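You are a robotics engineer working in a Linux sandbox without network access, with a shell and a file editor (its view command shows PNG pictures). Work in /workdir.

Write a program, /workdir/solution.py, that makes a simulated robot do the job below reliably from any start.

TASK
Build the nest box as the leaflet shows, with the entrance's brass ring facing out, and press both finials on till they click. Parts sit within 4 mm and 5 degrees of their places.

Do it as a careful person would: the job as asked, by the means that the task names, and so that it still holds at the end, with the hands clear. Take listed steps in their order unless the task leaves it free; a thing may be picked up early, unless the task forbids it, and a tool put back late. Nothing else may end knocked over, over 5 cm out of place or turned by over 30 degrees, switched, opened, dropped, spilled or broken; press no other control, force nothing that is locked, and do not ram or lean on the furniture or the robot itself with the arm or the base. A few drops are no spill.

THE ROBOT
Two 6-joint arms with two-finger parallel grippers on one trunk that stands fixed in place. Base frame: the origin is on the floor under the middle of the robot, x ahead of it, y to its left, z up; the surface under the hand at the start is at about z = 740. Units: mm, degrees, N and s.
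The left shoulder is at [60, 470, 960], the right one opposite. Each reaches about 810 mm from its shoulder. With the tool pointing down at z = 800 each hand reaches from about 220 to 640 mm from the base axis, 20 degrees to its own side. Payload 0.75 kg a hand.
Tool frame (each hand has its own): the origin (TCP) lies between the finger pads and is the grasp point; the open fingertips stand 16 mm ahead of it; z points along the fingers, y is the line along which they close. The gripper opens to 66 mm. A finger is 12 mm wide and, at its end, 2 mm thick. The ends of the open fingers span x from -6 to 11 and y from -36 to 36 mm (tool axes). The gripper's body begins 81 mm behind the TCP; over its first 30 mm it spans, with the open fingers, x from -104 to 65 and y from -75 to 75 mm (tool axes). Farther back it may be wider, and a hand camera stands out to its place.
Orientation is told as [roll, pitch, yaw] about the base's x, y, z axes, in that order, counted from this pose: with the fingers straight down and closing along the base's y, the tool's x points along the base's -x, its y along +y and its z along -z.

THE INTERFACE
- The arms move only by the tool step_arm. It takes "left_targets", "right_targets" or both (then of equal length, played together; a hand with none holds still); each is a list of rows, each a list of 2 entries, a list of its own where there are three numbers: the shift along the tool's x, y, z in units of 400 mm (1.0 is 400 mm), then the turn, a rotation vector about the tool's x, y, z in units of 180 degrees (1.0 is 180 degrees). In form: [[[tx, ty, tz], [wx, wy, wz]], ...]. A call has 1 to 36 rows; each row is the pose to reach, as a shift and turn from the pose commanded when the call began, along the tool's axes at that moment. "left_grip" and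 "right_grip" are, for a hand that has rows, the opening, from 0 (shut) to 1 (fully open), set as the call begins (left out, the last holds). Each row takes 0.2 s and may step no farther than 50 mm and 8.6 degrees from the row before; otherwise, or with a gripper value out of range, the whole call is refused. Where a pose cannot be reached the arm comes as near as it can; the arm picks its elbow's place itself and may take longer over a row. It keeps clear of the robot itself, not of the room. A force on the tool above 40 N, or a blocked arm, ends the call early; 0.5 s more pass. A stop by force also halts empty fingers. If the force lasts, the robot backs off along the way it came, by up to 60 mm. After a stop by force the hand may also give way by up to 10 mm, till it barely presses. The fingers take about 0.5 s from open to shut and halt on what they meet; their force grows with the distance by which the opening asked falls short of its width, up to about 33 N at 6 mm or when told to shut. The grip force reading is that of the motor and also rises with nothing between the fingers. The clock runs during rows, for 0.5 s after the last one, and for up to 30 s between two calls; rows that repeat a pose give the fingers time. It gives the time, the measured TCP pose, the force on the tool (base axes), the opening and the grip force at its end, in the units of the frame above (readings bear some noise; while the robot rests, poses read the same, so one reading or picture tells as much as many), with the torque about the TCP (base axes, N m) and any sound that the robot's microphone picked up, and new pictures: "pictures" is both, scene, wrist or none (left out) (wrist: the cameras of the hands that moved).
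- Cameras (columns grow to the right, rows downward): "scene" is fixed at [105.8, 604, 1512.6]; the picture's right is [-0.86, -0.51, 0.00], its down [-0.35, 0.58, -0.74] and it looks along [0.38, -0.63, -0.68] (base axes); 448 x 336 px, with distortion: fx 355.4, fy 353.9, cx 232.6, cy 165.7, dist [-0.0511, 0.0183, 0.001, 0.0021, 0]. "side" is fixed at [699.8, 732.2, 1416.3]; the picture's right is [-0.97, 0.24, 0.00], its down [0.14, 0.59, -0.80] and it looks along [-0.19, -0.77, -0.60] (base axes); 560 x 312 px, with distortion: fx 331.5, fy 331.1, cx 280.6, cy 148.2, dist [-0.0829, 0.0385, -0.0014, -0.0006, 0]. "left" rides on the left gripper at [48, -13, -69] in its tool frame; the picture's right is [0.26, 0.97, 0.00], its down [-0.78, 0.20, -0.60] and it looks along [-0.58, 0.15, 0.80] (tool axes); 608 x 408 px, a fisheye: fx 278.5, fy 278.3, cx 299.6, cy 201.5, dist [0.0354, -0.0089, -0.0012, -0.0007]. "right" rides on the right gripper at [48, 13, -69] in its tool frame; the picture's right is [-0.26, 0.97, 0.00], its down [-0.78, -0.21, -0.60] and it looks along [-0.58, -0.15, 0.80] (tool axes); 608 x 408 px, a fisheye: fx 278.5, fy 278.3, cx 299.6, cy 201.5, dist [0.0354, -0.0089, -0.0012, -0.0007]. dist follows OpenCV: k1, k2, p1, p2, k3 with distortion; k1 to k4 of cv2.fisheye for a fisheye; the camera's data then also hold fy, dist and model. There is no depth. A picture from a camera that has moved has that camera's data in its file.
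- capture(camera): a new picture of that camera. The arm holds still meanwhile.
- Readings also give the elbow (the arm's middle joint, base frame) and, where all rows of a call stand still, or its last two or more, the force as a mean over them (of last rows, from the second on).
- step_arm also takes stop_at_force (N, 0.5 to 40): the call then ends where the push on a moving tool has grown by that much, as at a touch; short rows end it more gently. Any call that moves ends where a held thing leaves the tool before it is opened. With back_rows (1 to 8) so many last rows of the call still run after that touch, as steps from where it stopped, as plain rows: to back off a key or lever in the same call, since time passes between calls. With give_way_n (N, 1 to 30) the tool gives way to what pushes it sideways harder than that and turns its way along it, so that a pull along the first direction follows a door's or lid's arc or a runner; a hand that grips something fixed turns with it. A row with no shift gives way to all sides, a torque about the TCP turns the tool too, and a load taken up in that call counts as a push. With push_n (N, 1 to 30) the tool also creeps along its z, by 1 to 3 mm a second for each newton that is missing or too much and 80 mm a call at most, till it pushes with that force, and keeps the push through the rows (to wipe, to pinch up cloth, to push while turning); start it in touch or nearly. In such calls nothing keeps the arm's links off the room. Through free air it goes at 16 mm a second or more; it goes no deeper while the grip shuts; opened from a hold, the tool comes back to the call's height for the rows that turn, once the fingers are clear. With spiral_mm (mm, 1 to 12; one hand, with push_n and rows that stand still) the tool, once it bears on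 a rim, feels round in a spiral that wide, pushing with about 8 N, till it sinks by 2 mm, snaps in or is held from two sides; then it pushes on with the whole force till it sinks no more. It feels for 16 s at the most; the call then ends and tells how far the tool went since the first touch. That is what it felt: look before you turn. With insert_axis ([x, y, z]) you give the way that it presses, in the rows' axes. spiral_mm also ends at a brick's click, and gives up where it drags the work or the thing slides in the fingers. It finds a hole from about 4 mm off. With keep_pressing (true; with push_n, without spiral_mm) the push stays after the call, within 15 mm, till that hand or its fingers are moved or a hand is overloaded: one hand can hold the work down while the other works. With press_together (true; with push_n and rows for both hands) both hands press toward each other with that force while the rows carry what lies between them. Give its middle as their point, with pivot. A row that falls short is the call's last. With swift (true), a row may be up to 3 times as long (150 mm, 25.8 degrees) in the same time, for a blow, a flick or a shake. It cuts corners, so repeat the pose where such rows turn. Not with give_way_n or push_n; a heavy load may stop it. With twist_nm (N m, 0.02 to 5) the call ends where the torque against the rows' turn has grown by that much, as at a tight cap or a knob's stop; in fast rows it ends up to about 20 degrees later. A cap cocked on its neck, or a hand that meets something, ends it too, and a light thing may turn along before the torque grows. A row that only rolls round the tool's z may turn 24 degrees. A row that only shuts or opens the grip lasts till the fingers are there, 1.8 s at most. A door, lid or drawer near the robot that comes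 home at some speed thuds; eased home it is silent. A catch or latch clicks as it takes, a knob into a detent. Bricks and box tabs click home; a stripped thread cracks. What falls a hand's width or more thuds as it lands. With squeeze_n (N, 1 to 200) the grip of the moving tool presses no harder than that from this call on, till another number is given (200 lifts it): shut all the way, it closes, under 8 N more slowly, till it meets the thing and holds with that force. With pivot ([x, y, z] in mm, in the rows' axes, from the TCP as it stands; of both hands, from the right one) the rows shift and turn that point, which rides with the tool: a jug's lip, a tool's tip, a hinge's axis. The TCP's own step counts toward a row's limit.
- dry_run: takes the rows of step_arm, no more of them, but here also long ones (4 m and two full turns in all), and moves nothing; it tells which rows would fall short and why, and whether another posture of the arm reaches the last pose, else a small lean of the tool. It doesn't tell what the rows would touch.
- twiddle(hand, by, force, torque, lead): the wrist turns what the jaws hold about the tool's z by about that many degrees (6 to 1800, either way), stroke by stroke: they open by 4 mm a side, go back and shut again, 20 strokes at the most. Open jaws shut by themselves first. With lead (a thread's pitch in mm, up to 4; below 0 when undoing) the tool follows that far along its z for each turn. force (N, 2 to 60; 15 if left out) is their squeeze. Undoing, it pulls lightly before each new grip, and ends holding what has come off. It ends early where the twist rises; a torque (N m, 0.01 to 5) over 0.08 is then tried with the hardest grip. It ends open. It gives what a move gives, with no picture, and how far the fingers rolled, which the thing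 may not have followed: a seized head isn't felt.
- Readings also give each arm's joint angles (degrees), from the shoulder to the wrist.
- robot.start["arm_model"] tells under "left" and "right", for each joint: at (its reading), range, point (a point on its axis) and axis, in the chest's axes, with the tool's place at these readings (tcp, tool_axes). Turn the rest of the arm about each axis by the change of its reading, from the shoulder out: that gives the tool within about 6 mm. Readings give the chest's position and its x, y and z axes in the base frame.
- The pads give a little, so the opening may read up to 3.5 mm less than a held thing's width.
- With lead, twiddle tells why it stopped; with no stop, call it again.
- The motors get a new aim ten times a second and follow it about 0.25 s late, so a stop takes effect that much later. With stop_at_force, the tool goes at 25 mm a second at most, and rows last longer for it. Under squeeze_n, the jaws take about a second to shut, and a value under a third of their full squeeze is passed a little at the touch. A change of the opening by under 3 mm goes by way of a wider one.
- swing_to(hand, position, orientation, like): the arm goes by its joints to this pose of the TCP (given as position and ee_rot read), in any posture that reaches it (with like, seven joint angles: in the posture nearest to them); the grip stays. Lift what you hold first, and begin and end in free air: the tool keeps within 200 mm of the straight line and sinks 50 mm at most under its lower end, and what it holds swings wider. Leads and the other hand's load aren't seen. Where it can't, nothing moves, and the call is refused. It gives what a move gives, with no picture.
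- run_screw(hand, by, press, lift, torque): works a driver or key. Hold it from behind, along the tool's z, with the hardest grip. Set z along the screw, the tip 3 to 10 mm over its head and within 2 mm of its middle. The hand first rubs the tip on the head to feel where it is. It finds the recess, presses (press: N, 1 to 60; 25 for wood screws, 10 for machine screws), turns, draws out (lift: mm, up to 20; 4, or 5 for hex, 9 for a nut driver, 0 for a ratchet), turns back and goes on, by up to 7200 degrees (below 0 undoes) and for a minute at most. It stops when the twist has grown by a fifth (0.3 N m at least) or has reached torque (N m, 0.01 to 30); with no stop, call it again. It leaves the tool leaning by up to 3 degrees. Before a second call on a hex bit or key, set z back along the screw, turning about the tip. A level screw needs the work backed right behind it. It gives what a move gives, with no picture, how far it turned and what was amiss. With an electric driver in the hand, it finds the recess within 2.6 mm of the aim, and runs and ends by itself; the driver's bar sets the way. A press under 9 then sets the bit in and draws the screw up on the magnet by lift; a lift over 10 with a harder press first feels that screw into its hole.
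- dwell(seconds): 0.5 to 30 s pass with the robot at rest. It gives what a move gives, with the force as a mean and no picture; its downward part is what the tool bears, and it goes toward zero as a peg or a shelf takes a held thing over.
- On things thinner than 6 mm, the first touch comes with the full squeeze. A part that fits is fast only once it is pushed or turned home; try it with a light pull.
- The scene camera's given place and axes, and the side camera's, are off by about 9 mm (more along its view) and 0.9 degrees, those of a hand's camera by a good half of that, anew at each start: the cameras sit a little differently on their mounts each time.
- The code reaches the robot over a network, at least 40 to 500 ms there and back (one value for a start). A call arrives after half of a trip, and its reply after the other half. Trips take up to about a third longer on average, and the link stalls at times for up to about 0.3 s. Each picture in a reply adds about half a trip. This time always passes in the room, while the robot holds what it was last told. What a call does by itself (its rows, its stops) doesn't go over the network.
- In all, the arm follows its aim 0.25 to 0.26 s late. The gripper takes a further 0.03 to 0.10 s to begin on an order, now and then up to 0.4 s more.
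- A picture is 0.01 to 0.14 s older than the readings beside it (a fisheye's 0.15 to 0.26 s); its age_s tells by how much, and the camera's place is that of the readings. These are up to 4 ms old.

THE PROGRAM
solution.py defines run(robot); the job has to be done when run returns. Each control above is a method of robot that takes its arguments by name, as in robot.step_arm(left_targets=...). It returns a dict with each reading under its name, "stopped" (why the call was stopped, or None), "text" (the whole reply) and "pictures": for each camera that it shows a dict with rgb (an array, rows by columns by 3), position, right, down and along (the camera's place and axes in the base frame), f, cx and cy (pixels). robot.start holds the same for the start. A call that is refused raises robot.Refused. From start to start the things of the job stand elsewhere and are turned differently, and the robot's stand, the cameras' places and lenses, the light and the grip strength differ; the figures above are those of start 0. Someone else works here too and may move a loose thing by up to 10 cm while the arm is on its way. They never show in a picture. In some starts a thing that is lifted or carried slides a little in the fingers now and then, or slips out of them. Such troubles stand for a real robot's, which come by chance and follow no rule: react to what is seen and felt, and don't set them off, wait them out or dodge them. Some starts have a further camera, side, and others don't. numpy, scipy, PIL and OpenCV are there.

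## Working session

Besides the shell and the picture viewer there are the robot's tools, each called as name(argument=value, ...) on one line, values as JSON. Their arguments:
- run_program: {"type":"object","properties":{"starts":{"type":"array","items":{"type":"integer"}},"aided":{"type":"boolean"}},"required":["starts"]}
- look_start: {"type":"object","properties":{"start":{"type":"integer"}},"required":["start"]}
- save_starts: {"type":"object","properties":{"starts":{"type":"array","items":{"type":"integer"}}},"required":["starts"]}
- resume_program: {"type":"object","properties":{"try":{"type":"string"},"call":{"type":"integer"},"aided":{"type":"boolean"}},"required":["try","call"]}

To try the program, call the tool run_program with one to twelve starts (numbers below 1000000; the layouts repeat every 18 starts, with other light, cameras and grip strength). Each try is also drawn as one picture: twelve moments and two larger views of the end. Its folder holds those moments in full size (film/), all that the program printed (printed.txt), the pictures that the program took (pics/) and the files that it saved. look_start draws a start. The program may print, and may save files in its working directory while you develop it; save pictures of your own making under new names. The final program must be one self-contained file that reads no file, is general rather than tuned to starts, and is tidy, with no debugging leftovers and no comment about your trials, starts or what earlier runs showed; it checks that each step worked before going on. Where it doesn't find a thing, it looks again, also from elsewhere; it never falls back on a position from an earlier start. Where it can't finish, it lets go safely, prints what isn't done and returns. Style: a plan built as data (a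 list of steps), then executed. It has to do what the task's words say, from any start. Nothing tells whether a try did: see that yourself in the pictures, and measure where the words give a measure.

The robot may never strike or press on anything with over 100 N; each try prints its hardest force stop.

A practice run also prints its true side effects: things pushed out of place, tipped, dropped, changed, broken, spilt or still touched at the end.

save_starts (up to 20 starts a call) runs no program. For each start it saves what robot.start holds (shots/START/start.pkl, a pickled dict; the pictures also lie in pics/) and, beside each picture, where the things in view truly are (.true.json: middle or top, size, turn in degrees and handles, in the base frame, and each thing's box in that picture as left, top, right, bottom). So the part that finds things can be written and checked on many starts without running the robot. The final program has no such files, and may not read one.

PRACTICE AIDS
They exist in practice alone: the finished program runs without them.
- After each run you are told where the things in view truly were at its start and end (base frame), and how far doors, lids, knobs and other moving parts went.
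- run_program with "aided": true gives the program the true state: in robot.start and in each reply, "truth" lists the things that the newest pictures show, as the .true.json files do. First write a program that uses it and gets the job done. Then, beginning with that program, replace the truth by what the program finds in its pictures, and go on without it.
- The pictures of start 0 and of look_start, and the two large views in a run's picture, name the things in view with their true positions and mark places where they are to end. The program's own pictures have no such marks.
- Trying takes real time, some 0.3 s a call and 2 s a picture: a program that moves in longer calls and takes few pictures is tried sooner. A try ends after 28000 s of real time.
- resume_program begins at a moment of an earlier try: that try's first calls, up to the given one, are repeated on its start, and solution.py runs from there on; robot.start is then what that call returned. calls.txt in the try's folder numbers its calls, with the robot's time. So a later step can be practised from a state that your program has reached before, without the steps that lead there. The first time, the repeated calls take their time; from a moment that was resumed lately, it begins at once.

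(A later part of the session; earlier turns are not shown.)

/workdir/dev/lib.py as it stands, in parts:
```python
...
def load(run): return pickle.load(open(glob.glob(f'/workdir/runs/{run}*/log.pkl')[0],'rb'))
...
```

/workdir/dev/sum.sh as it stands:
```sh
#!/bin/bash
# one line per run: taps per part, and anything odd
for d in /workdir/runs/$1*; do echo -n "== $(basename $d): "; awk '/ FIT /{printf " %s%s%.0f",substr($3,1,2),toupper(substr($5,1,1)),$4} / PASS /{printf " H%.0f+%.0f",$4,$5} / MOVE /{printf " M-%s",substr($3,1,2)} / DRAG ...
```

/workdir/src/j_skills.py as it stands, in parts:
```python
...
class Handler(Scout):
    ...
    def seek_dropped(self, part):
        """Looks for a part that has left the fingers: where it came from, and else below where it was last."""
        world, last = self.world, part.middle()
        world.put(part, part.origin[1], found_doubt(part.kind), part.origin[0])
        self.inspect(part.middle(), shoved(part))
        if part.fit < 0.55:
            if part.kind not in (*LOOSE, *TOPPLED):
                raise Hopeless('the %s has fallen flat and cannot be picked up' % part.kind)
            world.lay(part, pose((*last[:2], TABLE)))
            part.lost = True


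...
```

run_program(starts=[74,81,84,85,86,87,88,89], aided=true)

```text
start 74: the program ran to its end; ended at 539 s after 166 calls; force stops 0; side effects: none; picture: runs/021_start74/film.png
truly, at the start (base frame, mm): mortised floor board middle [558.0, 54.0, 749.0], turned -104.0 degrees; grooved post middle [377.0, 215.0, 828.0], turned -90.0 degrees; grooved post middle [443.0, 215.0, 828.0], turned 90.0 degrees; grooved post middle [508.0, 215.0, 828.0], turned 0.0 degrees; grooved post middle [572.0, 215.0, 828.0], turned -90.0 degrees; entrance wall middle [460.0, 305.0, 817.0], turned 0.0 degrees; plain wall middle [460.0, 355.0, 817.0], turned 0.0 degrees; plain wall middle [460.0, 405.0, 817.0], turned 0.0 degrees; plain wall middle [460.0, 455.0, 817.0], turned 0.0 degrees; walnut perch middle [407.0, -40.0, 746.0], turned -83.0 degrees; pine gable middle [486.0, -157.0, 791.0], turned -83.0 degrees; pine gable middle [541.0, -165.0, 791.0], turned -91.0 degrees; teal roof board middle [490.0, -285.0, 803.0], turned -3.0 degrees; teal roof board middle [490.0, -335.0, 803.0], turned -3.0 degrees; white ridge bar middle [321.0, -171.0, 751.0], turned -99.0 degrees; red finial middle [642.0, -120.0, 756.0], turned 50.0 degrees
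truly, at the end (base frame, mm): mortised floor board middle [370.0, 49.0, 749.0], turned -95.0 degrees; grooved post middle [470.0, 581.0, 754.0], turned -46.0 degrees; grooved post middle [421.0, -12.0, 826.0], turned 85.0 degrees; grooved post middle [430.0, 100.0, 826.0], turned 175.0 degrees; grooved post middle [309.0, -2.0, 826.0], turned -5.0 degrees; entrance wall middle [460.0, 305.0, 817.0], turned 0.0 degrees; plain wall middle [460.0, 355.0, 817.0], turned 0.0 degrees; plain wall middle [460.0, 405.0, 817.0], turned 0.0 degrees; plain wall middle [460.0, 455.0, 817.0], turned 0.0 degrees; walnut perch middle [574.0, -477.0, 746.0], turned -100.0 degrees; pine gable middle [486.0, -157.0, 791.0], turned -83.0 degrees; pine gable middle [541.0, -165.0, 791.0], turned -91.0 degrees; teal roof board middle [490.0, -285.0, 803.0], turned -3.0 degrees; teal roof board middle [490.0, -335.0, 803.0], turned -3.0 degrees; white ridge bar middle [321.0, -171.0, 751.0], turned -99.0 degrees; red finial middle [642.0, -120.0, 756.0], turned 50.0 degrees
Stopped: found no way to take the post to its place
Not done: fit the near left post; fit the right wall; fit the back wall; fit the left wall; fit the entrance wall; fit the perch; fit the back gable; fit the front gable; fit the left roof board; fit the right roof board; fit the ridge bar; fit the back finial; fit the front finial; take the hands clear
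real 1159 cpu 160

start 81: the program ran to its end; ended at 1556 s after 546 calls; force stops 0; side effects: none; picture: runs/021_start81/film.png
truly, at the start (base frame, mm): mortised floor board middle [534.0, -32.0, 749.0], turned 105.0 degrees; grooved post middle [427.0, 115.0, 828.0], turned -90.0 degrees; grooved post middle [493.0, 115.0, 828.0], turned 90.0 degrees; grooved post middle [558.0, 115.0, 828.0], turned 0.0 degrees; grooved post middle [622.0, 115.0, 828.0], turned -90.0 degrees; entrance wall middle [510.0, 205.0, 817.0], turned 0.0 degrees; plain wall middle [510.0, 255.0, 817.0], turned 0.0 degrees; plain wall middle [510.0, 305.0, 817.0], turned 0.0 degrees; plain wall middle [510.0, 355.0, 817.0], turned 0.0 degrees; walnut perch middle [393.0, 16.0, 746.0], turned -70.0 degrees; pine gable middle [543.0, -232.0, 791.0], turned -107.0 degrees; pine gable middle [644.0, -247.0, 791.0], turned -106.0 degrees; teal roof board middle [540.0, -385.0, 803.0], turned -3.0 degrees; teal roof board middle [540.0, -435.0, 803.0], turned -3.0 degrees; white ridge bar middle [438.0, -243.0, 751.0], turned -96.0 degrees; red finial middle [352.0, -211.0, 756.0], turned 58.0 degrees
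truly, at the end (base frame, mm): mortised floor board middle [386.0, -13.0, 749.0], turned 85.0 degrees; grooved post middle [437.0, -73.0, 826.0], turned 85.0 degrees; grooved post middle [446.0, 39.0, 826.0], turned 175.0 degrees; grooved post middle [325.0, -64.0, 826.0], turned -5.0 degrees; grooved post middle [335.0, 48.0, 826.0], turned -95.0 degrees; entrance wall middle [330.0, -7.0, 828.0], turned -95.0 degrees; plain wall middle [381.0, -68.0, 827.0], turned 175.0 degrees; plain wall middle [441.0, -17.0, 827.0], turned -95.0 degrees; plain wall middle [391.0, 43.0, 827.0], turned -5.0 degrees; walnut perch middle [317.0, -6.0, 817.0], turned -94.0 degrees; pine gable middle [329.0, -8.0, 950.0], turned -95.0 degrees; pine gable middle [441.0, -17.0, 950.0], turned -95.0 degrees; teal roof board middle [390.0, 45.0, 933.0], turned 85.0 degrees; teal roof board middle [380.0, -70.0, 933.0], turned 85.0 degrees; white ridge bar middle [385.0, -12.0, 980.0], turned 175.0 degrees; red finial middle [441.0, -17.0, 1008.0], turned -42.0 degrees
The nest box is built.
real 3333 cpu 442

start 84: the program ran to its end; ended at 478 s after 162 calls; force stops 0; side effects: none; picture: runs/021_start84/film.png
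truly, at the start (base frame, mm): mortised floor board middle [464.0, 25.0, 749.0], turned -91.0 degrees; grooved post middle [377.0, 215.0, 828.0], turned -90.0 degrees; grooved post middle [443.0, 215.0, 828.0], turned 90.0 degrees; grooved post middle [508.0, 215.0, 828.0], turned 0.0 degrees; grooved post middle [572.0, 215.0, 828.0], turned -90.0 degrees; entrance wall middle [460.0, 305.0, 817.0], turned 0.0 degrees; plain wall middle [460.0, 355.0, 817.0], turned 0.0 degrees; plain wall middle [460.0, 405.0, 817.0], turned 0.0 degrees; plain wall middle [460.0, 455.0, 817.0], turned 0.0 degrees; walnut perch middle [349.0, 159.0, 746.0], turned -88.0 degrees; pine gable middle [474.0, -156.0, 791.0], turned -87.0 degrees; pine gable middle [593.0, -117.0, 791.0], turned -90.0 degrees; teal roof board middle [490.0, -285.0, 803.0], turned -3.0 degrees; teal roof board middle [490.0, -335.0, 803.0], turned -3.0 degrees; white ridge bar middle [390.0, -165.0, 751.0], turned -90.0 degrees; red finial middle [281.0, -227.0, 756.0], turned -46.0 degrees
truly, at the end (base frame, mm): mortised floor board middle [362.0, 49.0, 749.0], turned -95.0 degrees; grooved post middle [433.0, 558.0, 754.0], turned -82.0 degrees; grooved post middle [413.0, -12.0, 826.0], turned 85.0 degrees; grooved post middle [422.0, 100.0, 826.0], turned 175.0 degrees; grooved post middle [301.0, -3.0, 826.0], turned -5.0 degrees; entrance wall middle [460.0, 305.0, 817.0], turned 0.0 degrees; plain wall middle [460.0, 355.0, 817.0], turned 0.0 degrees; plain wall middle [460.0, 405.0, 817.0], turned 0.0 degrees; plain wall middle [460.0, 455.0, 817.0], turned 0.0 degrees; walnut perch middle [630.0, 371.0, 746.0], turned -130.0 degrees; pine gable middle [474.0, -156.0, 791.0], turned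 -87.0 degrees; pine gable middle [593.0, -117.0, 791.0], turned -90.0 degrees; teal roof board middle [490.0, -285.0, 803.0], turned -3.0 degrees; teal roof board middle [490.0, -335.0, 803.0], turned -3.0 degrees; white ridge bar middle [390.0, -165.0, 751.0], turned -90.0 degrees; red finial middle [281.0, -227.0, 756.0], turned -46.0 degrees
Stopped: found no way to take the post to its place
Not done: fit the near left post; fit the right wall; fit the back wall; fit the left wall; fit the entrance wall; fit the perch; fit the back gable; fit the front gable; fit the left roof board; fit the right roof board; fit the ridge bar; fit the back finial; fit the front finial; take the hands clear
real 1102 cpu 158

start 85: the program ran to its end; ended at 528 s after 182 calls; force stops 0; side effects: none; picture: runs/021_start85/film.png
truly, at the start (base frame, mm): mortised floor board middle [506.0, -10.0, 749.0], turned 170.0 degrees; grooved post middle [327.0, 165.0, 828.0], turned -90.0 degrees; grooved post middle [393.0, 165.0, 828.0], turned 90.0 degrees; grooved post middle [458.0, 165.0, 828.0], turned 0.0 degrees; grooved post middle [522.0, 165.0, 828.0], turned -90.0 degrees; entrance wall middle [410.0, 255.0, 817.0], turned 0.0 degrees; plain wall middle [410.0, 305.0, 817.0], turned 0.0 degrees; plain wall middle [410.0, 355.0, 817.0], turned 0.0 degrees; plain wall middle [410.0, 405.0, 817.0], turned 0.0 degrees; walnut perch middle [359.0, 13.0, 746.0], turned -57.0 degrees; pine gable middle [374.0, -126.0, 791.0], turned -85.0 degrees; pine gable middle [476.0, -199.0, 791.0], turned -73.0 degrees; teal roof board middle [440.0, -335.0, 803.0], turned -3.0 degrees; teal roof board middle [440.0, -385.0, 803.0], turned -3.0 degrees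; white ridge bar middle [272.0, -147.0, 751.0], turned -93.0 degrees; red finial middle [349.0, 85.0, 756.0], turned -32.0 degrees
truly, at the end (base frame, mm): mortised floor board middle [377.0, 26.0, 749.0], turned 174.0 degrees; grooved post middle [583.0, 494.0, 754.0], turned -134.0 degrees; grooved post middle [427.0, -36.0, 826.0], turned 83.0 degrees; grooved post middle [316.0, -24.0, 826.0], turned -6.0 degrees; grooved post middle [439.0, 76.0, 826.0], turned 174.0 degrees; entrance wall middle [410.0, 255.0, 817.0], turned 0.0 degrees; plain wall middle [410.0, 305.0, 817.0], turned 0.0 degrees; plain wall middle [410.0, 355.0, 817.0], turned 0.0 degrees; plain wall middle [410.0, 405.0, 817.0], turned 0.0 degrees; walnut perch middle [581.0, 305.0, 746.0], turned -130.0 degrees; pine gable middle [379.0, -537.0, 791.0], turned -180.0 degrees; pine gable middle [476.0, -199.0, 791.0], turned -73.0 degrees; teal roof board middle [440.0, -335.0, 803.0], turned -3.0 degrees; teal roof board middle [440.0, -385.0, 803.0], turned -3.0 degrees; white ridge bar middle [272.0, -147.0, 751.0], turned -93.0 degrees; red finial middle [259.0, 388.0, 756.0], turned -58.0 degrees
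Stopped: found no way to take the post to its place
Not done: fit the near left post; fit the right wall; fit the back wall; fit the left wall; fit the entrance wall; fit the perch; fit the back gable; fit the front gable; fit the left roof board; fit the right roof board; fit the ridge bar; fit the back finial; fit the front finial; take the hands clear
real 1145 cpu 176

start 86: the program ran to its end; ended at 1448 s after 525 calls; force stops 0; side effects: nb roof1 on the floor; picture: runs/021_start86/film.png
truly, at the start (base frame, mm): mortised floor board middle [553.0, 80.0, 749.0], turned -3.0 degrees; grooved post middle [377.0, 215.0, 828.0], turned -90.0 degrees; grooved post middle [443.0, 215.0, 828.0], turned 90.0 degrees; grooved post middle [508.0, 215.0, 828.0], turned 0.0 degrees; grooved post middle [572.0, 215.0, 828.0], turned -90.0 degrees; entrance wall middle [460.0, 305.0, 817.0], turned 0.0 degrees; plain wall middle [460.0, 355.0, 817.0], turned 0.0 degrees; plain wall middle [460.0, 405.0, 817.0], turned 0.0 degrees; plain wall middle [460.0, 455.0, 817.0], turned 0.0 degrees; walnut perch middle [358.0, -61.0, 746.0], turned -83.0 degrees; pine gable middle [519.0, -173.0, 791.0], turned -95.0 degrees; pine gable middle [660.0, -109.0, 791.0], turned -127.0 degrees; teal roof board middle [490.0, -285.0, 803.0], turned -3.0 degrees; teal roof board middle [490.0, -335.0, 803.0], turned -3.0 degrees; white ridge bar middle [423.0, -129.0, 751.0], turned 91.0 degrees; red finial middle [285.0, 108.0, 756.0], turned 80.0 degrees
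truly, at the end (base frame, mm): mortised floor board middle [373.0, 49.0, 749.0], turned -3.0 degrees; grooved post middle [426.0, -10.0, 826.0], turned 87.0 degrees; grooved post middle [432.0, 102.0, 826.0], turned 177.0 degrees; grooved post middle [314.0, -4.0, 826.0], turned -3.0 degrees; grooved post middle [320.0, 108.0, 826.0], turned -92.0 degrees; entrance wall middle [317.0, 52.0, 827.0], turned -93.0 degrees; plain wall middle [376.0, 105.0, 827.0], turned -3.0 degrees; plain wall middle [429.0, 47.0, 827.0], turned 87.0 degrees; plain wall middle [371.0, -7.0, 827.0], turned 177.0 degrees; walnut perch middle [304.0, 53.0, 817.0], turned -92.0 degrees; pine gable middle [429.0, 46.0, 949.0], turned 87.0 degrees; pine gable middle [317.0, 52.0, 950.0], turned -93.0 degrees; teal roof board middle [63.0, 331.0, 5.0], turned 176.0 degrees; teal roof board middle [370.0, -9.0, 933.0], turned 87.0 degrees; white ridge bar middle [647.0, 86.0, 751.0], turned -173.0 degrees; red finial middle [285.0, 334.0, 756.0], turned 69.0 degrees
Stopped: found no way to take the ridge to its place
Not done: fit the ridge bar; fit the back finial; fit the front finial; take the hands clear
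real 3043 cpu 450

start 87: the program ran to its end; ended at 504 s after 166 calls; force stops 0; side effects: none; picture: runs/021_start87/film.png
truly, at the start (base frame, mm): mortised floor board middle [452.0, 37.0, 749.0], turned 178.0 degrees; grooved post middle [377.0, 215.0, 828.0], turned -90.0 degrees; grooved post middle [442.0, 215.0, 828.0], turned 90.0 degrees; grooved post middle [507.0, 215.0, 828.0], turned 0.0 degrees; grooved post middle [572.0, 215.0, 828.0], turned -90.0 degrees; entrance wall middle [460.0, 305.0, 817.0], turned 0.0 degrees; plain wall middle [460.0, 355.0, 817.0], turned 0.0 degrees; plain wall middle [460.0, 405.0, 817.0], turned 0.0 degrees; plain wall middle [460.0, 455.0, 817.0], turned 0.0 degrees; walnut perch middle [308.0, 53.0, 746.0], turned -101.0 degrees; pine gable middle [477.0, -158.0, 791.0], turned -84.0 degrees; pine gable middle [579.0, -57.0, 791.0], turned -86.0 degrees; teal roof board middle [490.0, -285.0, 803.0], turned -3.0 degrees; teal roof board middle [490.0, -335.0, 803.0], turned -3.0 degrees; white ridge bar middle [400.0, -158.0, 751.0], turned -76.0 degrees; red finial middle [294.0, -40.0, 756.0], turned -112.0 degrees
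truly, at the end (base frame, mm): mortised floor board middle [364.0, 52.0, 749.0], turned 175.0 degrees; grooved post middle [643.0, 473.0, 754.0], turned -167.0 degrees; grooved post middle [416.0, -9.0, 826.0], turned 85.0 degrees; grooved post middle [425.0, 103.0, 826.0], turned 175.0 degrees; grooved post middle [304.0, 0.0, 826.0], turned -5.0 degrees; entrance wall middle [460.0, 305.0, 817.0], turned 0.0 degrees; plain wall middle [460.0, 355.0, 817.0], turned 0.0 degrees; plain wall middle [460.0, 405.0, 817.0], turned 0.0 degrees; plain wall middle [460.0, 455.0, 817.0], turned 0.0 degrees; walnut perch middle [627.0, 337.0, 746.0], turned -99.0 degrees; pine gable middle [477.0, -158.0, 791.0], turned -84.0 degrees; pine gable middle [579.0, -57.0, 791.0], turned -86.0 degrees; teal roof board middle [490.0, -285.0, 803.0], turned -3.0 degrees; teal roof board middle [490.0, -335.0, 803.0], turned -3.0 degrees; white ridge bar middle [400.0, -158.0, 751.0], turned -76.0 degrees; red finial middle [280.0, -147.0, 756.0], turned -131.0 degrees
Stopped: found no way to take the post to its place
Not done: fit the near left post; fit the right wall; fit the back wall; fit the left wall; fit the entrance wall; fit the perch; fit the back gable; fit the front gable; fit the left roof board; fit the right roof board; fit the ridge bar; fit the back finial; fit the front finial; take the hands clear
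real 1086 cpu 157

start 88: the program ran to its end; ended at 1434 s after 508 calls; force stops 0; side effects: none; picture: runs/021_start88/film.png
truly, at the start (base frame, mm): mortised floor board middle [523.0, -8.0, 749.0], turned -81.0 degrees; grooved post middle [327.0, 165.0, 828.0], turned -90.0 degrees; grooved post middle [392.0, 165.0, 828.0], turned 90.0 degrees; grooved post middle [457.0, 165.0, 828.0], turned 0.0 degrees; grooved post middle [522.0, 165.0, 828.0], turned -90.0 degrees; entrance wall middle [410.0, 255.0, 817.0], turned 0.0 degrees; plain wall middle [410.0, 305.0, 817.0], turned 0.0 degrees; plain wall middle [410.0, 355.0, 817.0], turned 0.0 degrees; plain wall middle [410.0, 405.0, 817.0], turned 0.0 degrees; walnut perch middle [281.0, -5.0, 746.0], turned -74.0 degrees; pine gable middle [431.0, -210.0, 791.0], turned -117.0 degrees; pine gable middle [521.0, -225.0, 791.0], turned -92.0 degrees; teal roof board middle [440.0, -335.0, 803.0], turned -3.0 degrees; teal roof board middle [440.0, -385.0, 803.0], turned -3.0 degrees; white ridge bar middle [305.0, -153.0, 751.0], turned -83.0 degrees; red finial middle [564.0, -265.0, 756.0], turned 85.0 degrees
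truly, at the end (base frame, mm): mortised floor board middle [375.0, 30.0, 749.0], turned -96.0 degrees; grooved post middle [425.0, -31.0, 826.0], turned 84.0 degrees; grooved post middle [437.0, 80.0, 826.0], turned 174.0 degrees; grooved post middle [313.0, -19.0, 826.0], turned -6.0 degrees; grooved post middle [325.0, 92.0, 826.0], turned -96.0 degrees; entrance wall middle [320.0, 37.0, 827.0], turned -96.0 degrees; plain wall middle [381.0, 86.0, 827.0], turned 174.0 degrees; plain wall middle [431.0, 25.0, 827.0], turned 84.0 degrees; plain wall middle [369.0, -25.0, 827.0], turned 174.0 degrees; walnut perch middle [306.0, 38.0, 817.0], turned -95.0 degrees; pine gable middle [319.0, 37.0, 950.0], turned 84.0 degrees; pine gable middle [431.0, 25.0, 949.0], turned 84.0 degrees; teal roof board middle [381.0, 88.0, 933.0], turned 84.0 degrees; teal roof board middle [369.0, -27.0, 933.0], turned 84.0 degrees; white ridge bar middle [568.0, 502.0, 751.0], turned 160.0 degrees; red finial middle [564.0, -265.0, 756.0], turned 85.0 degrees
Stopped: things are not where they were
Not done: fit the ridge bar; fit the back finial; fit the front finial; take the hands clear
real 2942 cpu 407

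start 89: the program ran to its end; ended at 1036 s after 361 calls; force stops 0; side effects: none; picture: runs/021_start89/film.png
truly, at the start (base frame, mm): mortised floor board middle [489.0, 0.0, 749.0], turned 180.0 degrees; grooved post middle [427.0, 165.0, 828.0], turned -90.0 degrees; grooved post middle [493.0, 165.0, 828.0], turned 90.0 degrees; grooved post middle [558.0, 165.0, 828.0], turned 0.0 degrees; grooved post middle [622.0, 165.0, 828.0], turned -90.0 degrees; entrance wall middle [510.0, 255.0, 817.0], turned 0.0 degrees; plain wall middle [510.0, 305.0, 817.0], turned 0.0 degrees; plain wall middle [510.0, 355.0, 817.0], turned 0.0 degrees; plain wall middle [510.0, 405.0, 817.0], turned 0.0 degrees; walnut perch middle [367.0, -20.0, 746.0], turned -94.0 degrees; pine gable middle [547.0, -221.0, 791.0], turned -69.0 degrees; pine gable middle [633.0, -212.0, 791.0], turned -95.0 degrees; teal roof board middle [540.0, -335.0, 803.0], turned -3.0 degrees; teal roof board middle [540.0, -385.0, 803.0], turned -3.0 degrees; white ridge bar middle [448.0, -187.0, 751.0], turned -84.0 degrees; red finial middle [328.0, -153.0, 756.0], turned 143.0 degrees
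truly, at the end (base frame, mm): mortised floor board middle [387.0, 34.0, 749.0], turned 173.0 degrees; grooved post middle [450.0, 83.0, 826.0], turned 173.0 degrees; grooved post middle [436.0, -29.0, 826.0], turned 83.0 degrees; grooved post middle [325.0, -15.0, 826.0], turned -7.0 degrees; grooved post middle [338.0, 96.0, 826.0], turned -97.0 degrees; entrance wall middle [332.0, 40.0, 827.0], turned -97.0 degrees; plain wall middle [381.0, -22.0, 827.0], turned -7.0 degrees; plain wall middle [394.0, 89.0, 827.0], turned 173.0 degrees; plain wall middle [443.0, 26.0, 827.0], turned 83.0 degrees; walnut perch middle [319.0, 42.0, 817.0], turned -96.0 degrees; pine gable middle [532.0, -538.0, 752.0], turned 161.0 degrees; pine gable middle [584.0, -185.0, 791.0], turned -90.0 degrees; teal roof board middle [540.0, -335.0, 803.0], turned -3.0 degrees; teal roof board middle [540.0, -385.0, 803.0], turned -3.0 degrees; white ridge bar middle [448.0, -187.0, 751.0], turned -84.0 degrees; red finial middle [328.0, -153.0, 756.0], turned 143.0 degrees
Stopped: things are not where they were
Not done: fit the back gable; fit the front gable; fit the left roof board; fit the right roof board; fit the ridge bar; fit the back finial; fit the front finial; take the hands clear
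real 2196 cpu 307
```

```bash
cd /workdir; dev/sum.sh 021 | sed 's/TROUBLE //g; s/found no way to take the/noway/g; s/things are not where they were/notwhere/g; s/left the fingers/left/g' | cut -c1-900; grep -A14 "TROUBLE-DROP post" runs/021_start74/notes.txt | cut -c1-170
```

```text
== 021_start74:  M-pe D poL1 <53 TROUBLE-DROP post [604.6 455.7 806.8]> <59 TROUBLE-DROP post [442.1 550.2 802. ]> <65 the post left> <67   ! None {'left hand out of reach, approached as far as the arm can': "row 5 (row 5: th> <90 reloc post> poL2 poL0 poL1 <164 noway post to its place> <164 noway post to its place> <164 noway post to its place> <164 noway post to its place> <164 noway post to its place> <164 noway post to its place> <    raise Trouble('noway %s to its place' % place.kind)> <<run_path>.Trouble: noway post to its place> | call 166 t 538.4
== 021_start81:  M-fi M-pe D H4+8 poL1 poL2 poL3 H4+5 waL11 waL1 enL1 peL1 <300 TROUBLE-NODROP perch> gaR2 <323 TROUBLE-DROP gable [608.3 -94.1 802.6]> <328 the gable left> <334 reloc gable> H7+5 M-ga gaR1 roR0 H1+3 riR4 <467 TROUBLE-DROP ridge [ 639.2 -133.1  777.2]> <472 the ridge left> <478 reloc ridge> riR3 fiR2 <509 TROUBLE-NODROP finial>* fiR1 <530 TROUBLE-NODROP finial>* | call 546 t 1555.8
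== 021_start84:  M-fi M-pe D poL1 <71 TROUBLE-DROP post [407.9 557.7 810.5]> <78 the post left> <80   ! None {'left hand out of reach, approached as far as the arm can': "row 5 (row 5: th> <84 reloc post> poL2 poL0 poL2 <159 noway post to its place> <159 noway post to its place> <159 noway post to its place> <159 noway post to its place> <159 noway post to its place> <159 noway post to its place> <    raise Trouble('noway %s to its place' % place.kind)> <<run_path>.Trouble: noway post to its place> | call 162 t 477.9
== 021_start85:  M-ga M-fi M-pe D poL1 <88 TROUBLE-DROP post [639.3 430.9 804.6]> <93 TROUBLE-DROP post [550.7 502.5 801.8]> <97 the post left> <104 reloc post> poL2 poL0 poL0 <180 noway post to its place> <180 noway post to its place> <180 noway post to its place> <180 noway post to its place> <180 noway post to its place> <180 noway post to its place> <    raise Trouble('noway %s to its place' % place.kind)> <<run_path>.Trouble: noway post to its place> | call 182 t 527.6
== 021_start86:  M-ri M-fi M-pe D poL1 poL0 poL0. poL0 waL4 waL2 waL0 enL0[297 0.91 1.64 -2.14] peR2 <306 TROUBLE-NODROP perch> gaR5 <330 TROUBLE-DROP gable [ 486.  -484.8  803.8]> <336 the gable left> <342 reloc gable> M-ga gaR3 M-ga <394   ! stopped in row 8 (right hand): the held thing left the tool; the commanded pose is> <394 the gable left> M-ga gaR1. roR1 H1+3 riL1 <511 TROUBLE-DROP ridge [641.   94.5 780.3]> <517 the ridge left> <520   ! None {'heard': 'thud'}> <524 reloc ridge> <524 noway ridge to its place> <524 noway ridge to its place> <524 noway ridge to its place> <524 noway ridge to its place> <524 noway ridge to its place> <    raise Trouble('noway %s to its place' % place.kind)> <<run_path>.Trouble: noway ridge to its place> | call 525 t 1447.7
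== 021_start87:  M-fi M-pe D poL1 <72 TROUBLE-DROP post [629.3  88.6 797.7]> <76 TROUBLE-DROP post [643.5 485.1 816.7]> <81 the post left> <87 reloc post> poL1 poL0 poL2 <163 noway post to its place> <163 noway post to its place> <163 noway post to its place> <163 noway post to its place> <163 noway post to its place> <163 noway post to its place> <    raise Trouble('noway %s to its place' % place.kind)> <<run_path>.Trouble: noway post to its place> | call 166 t 503.6
== 021_start88:  M-ri M-pe D poL2 poL0 poL0. poL0. waL6 waL4[237 0.9 4.26 0.46] waL0 enL0 peR1 <308 TROUBLE-NODROP perch> gaR6 <330 TROUBLE-DROP gable [ 609.4 -485.4  802.5]> <335 the gable left> <341 reloc gable> M-ga gaR1 M-ga gaR1 roR0 H1+3 riL1 <482 TROUBLE-DROP ridge [558.8 487.4 778.6]> <488 the ridge left> <489 the left arm cannot reach> riL3 <491 the left arm cannot reach> riL1 <495 the left arm cannot reach> riL3 <501 notwhere> riL4 <507 notwhere> <    raise Trouble('notwhere')> <<run_path>.Trouble: notwhere> | call 508 t 1433.7
== 021_start89:  M-pe D poL2 poL0. poL1 poL2 waL8[176 0.72 1.26 -2.29] waL8[204 0.8 5.66 -3.03][205 0.94 5.38 -0.42] <205 the wall did not stay in its place> waL0 enL0 peR1 <285 TROUBLE-NODROP perch> gaR6 <308 TROUBLE-DROP gable [ 472.5 -497.7  804. ]> <314 the gable left> <315 the right arm cannot reach> gaR2 <321   ! stopped in row 16 (right hand): the arm was blocked (forearm on something outside)> <321 the right arm was stopped on its way> M-ga <322   ! None {'the right forearm leant on something, up to 26 N': '', 'hardest press of ba> <323   ! None {'hardest press of base, trunk or arm so far': '39 N'}> <325   ! None {'hardest press of base, trunk or arm so far': '39 N'}> <326   ! None {'hardest press of base, trunk or arm so far': '39 N'}> <327   ! None {'hardest press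 of base, trunk or arm so far': '39 N'}> <328   ! None {'hardest press of base, trunk or arm so far': '39 N'}> <330
53 TROUBLE-DROP post [604.6 455.7 806.8]
59 TROUBLE-DROP post [442.1 550.2 802. ]
65 TROUBLE the post left the fingers
67   ! None {'left hand out of reach, approached as far as the arm can': "row 5 (row 5: the arm would meet the robot's body; short by 9.0 mm and 0.0 degrees)"}
70    poor post:22/63
72    poor post:13/120
72   hunt wood 0.59 0.24 1.32
75   hunt wood 0.58 0.25 1.33
78    poor post:0/27
78   hunt wood 0.58 0.25 1.33
81    poor post:0/28
81   hunt wood 0.51 0.27 1.55
84   hunt wood 0.58 0.25 1.54
87   hunt wood 0.77 0.07 1.46
90    poor post:0/26
90   hunt wood 1.0 0.72 4.3
```

```bash
cd /workdir/runs; awk '$1>=505' 021_start86/notes.txt | head -24| cut -c1-170; awk '$1>=384 && $1<=402' 021_start86/notes.txt | cut -c1-170; cd ../dev; cat > t37.py <<'EOF'
from lib import *
run,name,a,b=sys.argv[1],sys.argv[2],int(sys.argv[3]),int(sys.argv[4]); L=load(run)
for n in range(a,b+1):
    c,kw,r=L[n]; arm='right' if 'right_targets' in kw else 'left'
    print(n,c,kw.get('camera',arm),len(kw.get(arm+'_targets',[])),r.get('time'),r.get(arm+'_position'),np.round(r.get(arm+'_joint angles',[])),r.get(arm+'_gripper_width'),r.get('heard') or '',r.get('stopped') or '',[(t['centre'],t['yaw'],t['tilt']) for t in r.get('truth',[]) if name in t['name']])
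EOF
python t37.py 021_start86 roof 510 524
```

```text
506   at grip 2.03 0.16
507   at grip 2.38 -2.48
508   at grip 1.09 1.0
509   width 44.6 29.6
511   held 0.92 [-0.3 -0.  -1.3  0.1  0.   0.3] 44.6
511 TROUBLE-DROP ridge [641.   94.5 780.3]
517 TROUBLE the ridge left the fingers
520   ! None {'heard': 'thud'}
521    poor ridge:0/260
524    poor roof:15/47 ridge:14/267
524   hunt white 0.94 0.6 2.51
524 RELOCATED ridge [611.4 132.6 740. ] [641.9  83.1 740. ] 0.9 [0. 0. 1.]
524 TROUBLE found no way to take the ridge to its place
524 TROUBLE found no way to take the ridge to its place
524 TROUBLE found no way to take the ridge to its place
524 TROUBLE found no way to take the ridge to its place
524 TROUBLE found no way to take the ridge to its place
524 GIVE UP Traceback (most recent call last):
  File "solution.py", line 2540, in run
    carry_out(builder, *step)
    ~~~~~~~~~^^^^^^^^^^^^^^^^
  File "solution.py", line 2529, in carry_out
    return skill(builder, *arguments)
  File "solution.py", line 2400, in fit
384    poor post:45/28
384 DONE 0.76 424 0.17 -0.94 [-0.1 -0.1  0.8  0.  -0.1  0. ]
384 STEP 11
384 KEPT k11 time 1027.8
384 MOVE gable right 4.96 [ 0.   7.4 88.2] [ 485.4 -502.2  752. ] [ 490. -510.] 180.0
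387   sighted 0.89 339 [-0.2  0.   0.   0.   0.  -0.2]
389   at grip 0.72 0.27
390   width 7.0 30.5
392   held 0.85 [ 0.   0.  -3.5  0.6  0.3  0.2] 7.0
394   ! stopped in row 8 (right hand): the held thing left the tool; the commanded pose is now the measured one {}
394 TROUBLE the gable left the fingers
398 MOVE gable right 4.91 [ 0.   7.4 88.2] [ 484.7 -532.2  753.7] [ 490. -540.] 180.0
400   sighted 0.89 328 [-0.4 -0.2 -1.   0.  -0.1 -0.1]
402   at grip 0.49 0.24
510 step_arm left 6 1355.9 [641.7, 488.9, 796.4] [-10.  51.   0.  63.  27.  59. 100.] 44.6   [([378.0, 106.0, 933.0], 86.0, 45), ([371.0, -9.0, 933.0], 86.0, 45)]
511 capture left 0 None None [] None   [([378.0, 106.0, 933.0], 86.0, 45), ([371.0, -9.0, 933.0], 86.0, 45)]
512 step_arm right 21 1365.6 [301.3, -324.8, 1091.4] [ 30. -25.   0. 110.   2.  78.   3.] 65.8   [([378.0, 106.0, 933.0], 86.0, 45), ([371.0, -9.0, 933.0], 86.0, 45)]
513 step_arm left 35 1375.2 [678.5, 307.0, 1163.6] [15. 27.  0. 48.  1. 52. -2.] 44.5   [([378.0, 106.0, 933.0], 86.0, 45), ([371.0, -9.0, 933.0], 86.0, 45)]
514 step_arm left 35 1382.9 [639.1, 103.6, 791.0] [  32.   61.    0.   47.    0.   39. -134.] 44.5   [([378.0, 106.0, 933.0], 86.0, 45), ([371.0, -9.0, 933.0], 86.0, 45)]
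515 step_arm left 3 1384.3 [638.8, 103.2, 790.8] [  32.   61.    0.   47.    0.   39. -134.] 65.6   [([378.0, 106.0, 933.0], 86.0, 45), ([371.0, -9.0, 933.0], 86.0, 45)]
516 step_arm left 5 1385.9 [624.3, 120.1, 832.7] [  32.   52.    0.   58.    0.   38. -135.] 65.6   [([378.0, 106.0, 933.0], 86.0, 45), ([371.0, -9.0, 933.0], 86.0, 45)]
517 step_arm left 3 1387.6 [624.2, 120.2, 833.2] [  32.   52.    0.   58.    1.   38. -135.] 0.1   [([378.0, 106.0, 933.0], 86.0, 45), ([371.0, -9.0, 933.0], 86.0, 45)]
518 step_arm left 3 1388.8 [624.4, 120.9, 833.1] [  32.   52.    0.   58.    0.   38. -135.] 61.6   [([378.0, 106.0, 933.0], 86.0, 45), ([371.0, -9.0, 933.0], 86.0, 45)]
519 step_arm left 6 1390.6 [610.0, 138.9, 878.2] [  31.   43.    0.   65.    1.   39. -135.] 61.6   [([363.0, 112.0, 949.0], 78.0, 47), ([362.0, -9.0, 935.0], 87.0, 45)]
520 step_arm left 14 1396.3 [612.6, 432.7, 953.0] [  11.   28.    0.   75.  -25.   59. -146.] 66.0 thud  [([63.0, 331.0, 5.0], 176.0, 180), ([370.0, -9.0, 933.0], 87.0, 45)]
521 capture left 0 None None [] None   [([63.0, 331.0, 5.0], 176.0, 180), ([370.0, -9.0, 933.0], 87.0, 45)]
522 step_arm left 28 1405.7 [602.9, 300.6, 932.2] [ 16.  33.   0.  69.   3.  60. -21.] 66.0   [([63.0, 331.0, 5.0], 176.0, 180), ([370.0, -9.0, 933.0], 87.0, 45)]
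523 step_arm left 27 1411.7 [583.1, 180.8, 944.5] [21. 37.  0. 63. 27. 61. 93.] 66.0   [([63.0, 331.0, 5.0], 176.0, 180), ([370.0, -9.0, 933.0], 87.0, 45)]
524 capture left 0 None None [] None   [([63.0, 331.0, 5.0], 176.0, 180), ([370.0, -9.0, 933.0], 87.0, 45)]
```

```bash
cd /workdir; wc -l src/*.py; cat dev/mk.sh; ls runs | tail -12
```

```text
   112 src/a_head.py
   224 src/b_shape.py
   141 src/c_kin.py
   494 src/d_world.py
   195 src/e_find.py
   134 src/f_paths.py
   139 src/g_drive.py
   250 src/h_scout.py
   303 src/i_grips.py
   508 src/j_skills.py
    48 src/k_plan.py
  2548 total
#!/bin/bash
# mk.sh experiment.py : build a development solution
cd /workdir/dev; cat ../src/[a-y]_*.py aid.py dbg.py "$@" > ../solution.py; python -m py_compile ../solution.py
020_start79
020_start80
020_start82
020_start83
021_start74
021_start81
021_start84
021_start85
021_start86
021_start87
021_start88
021_start89
```

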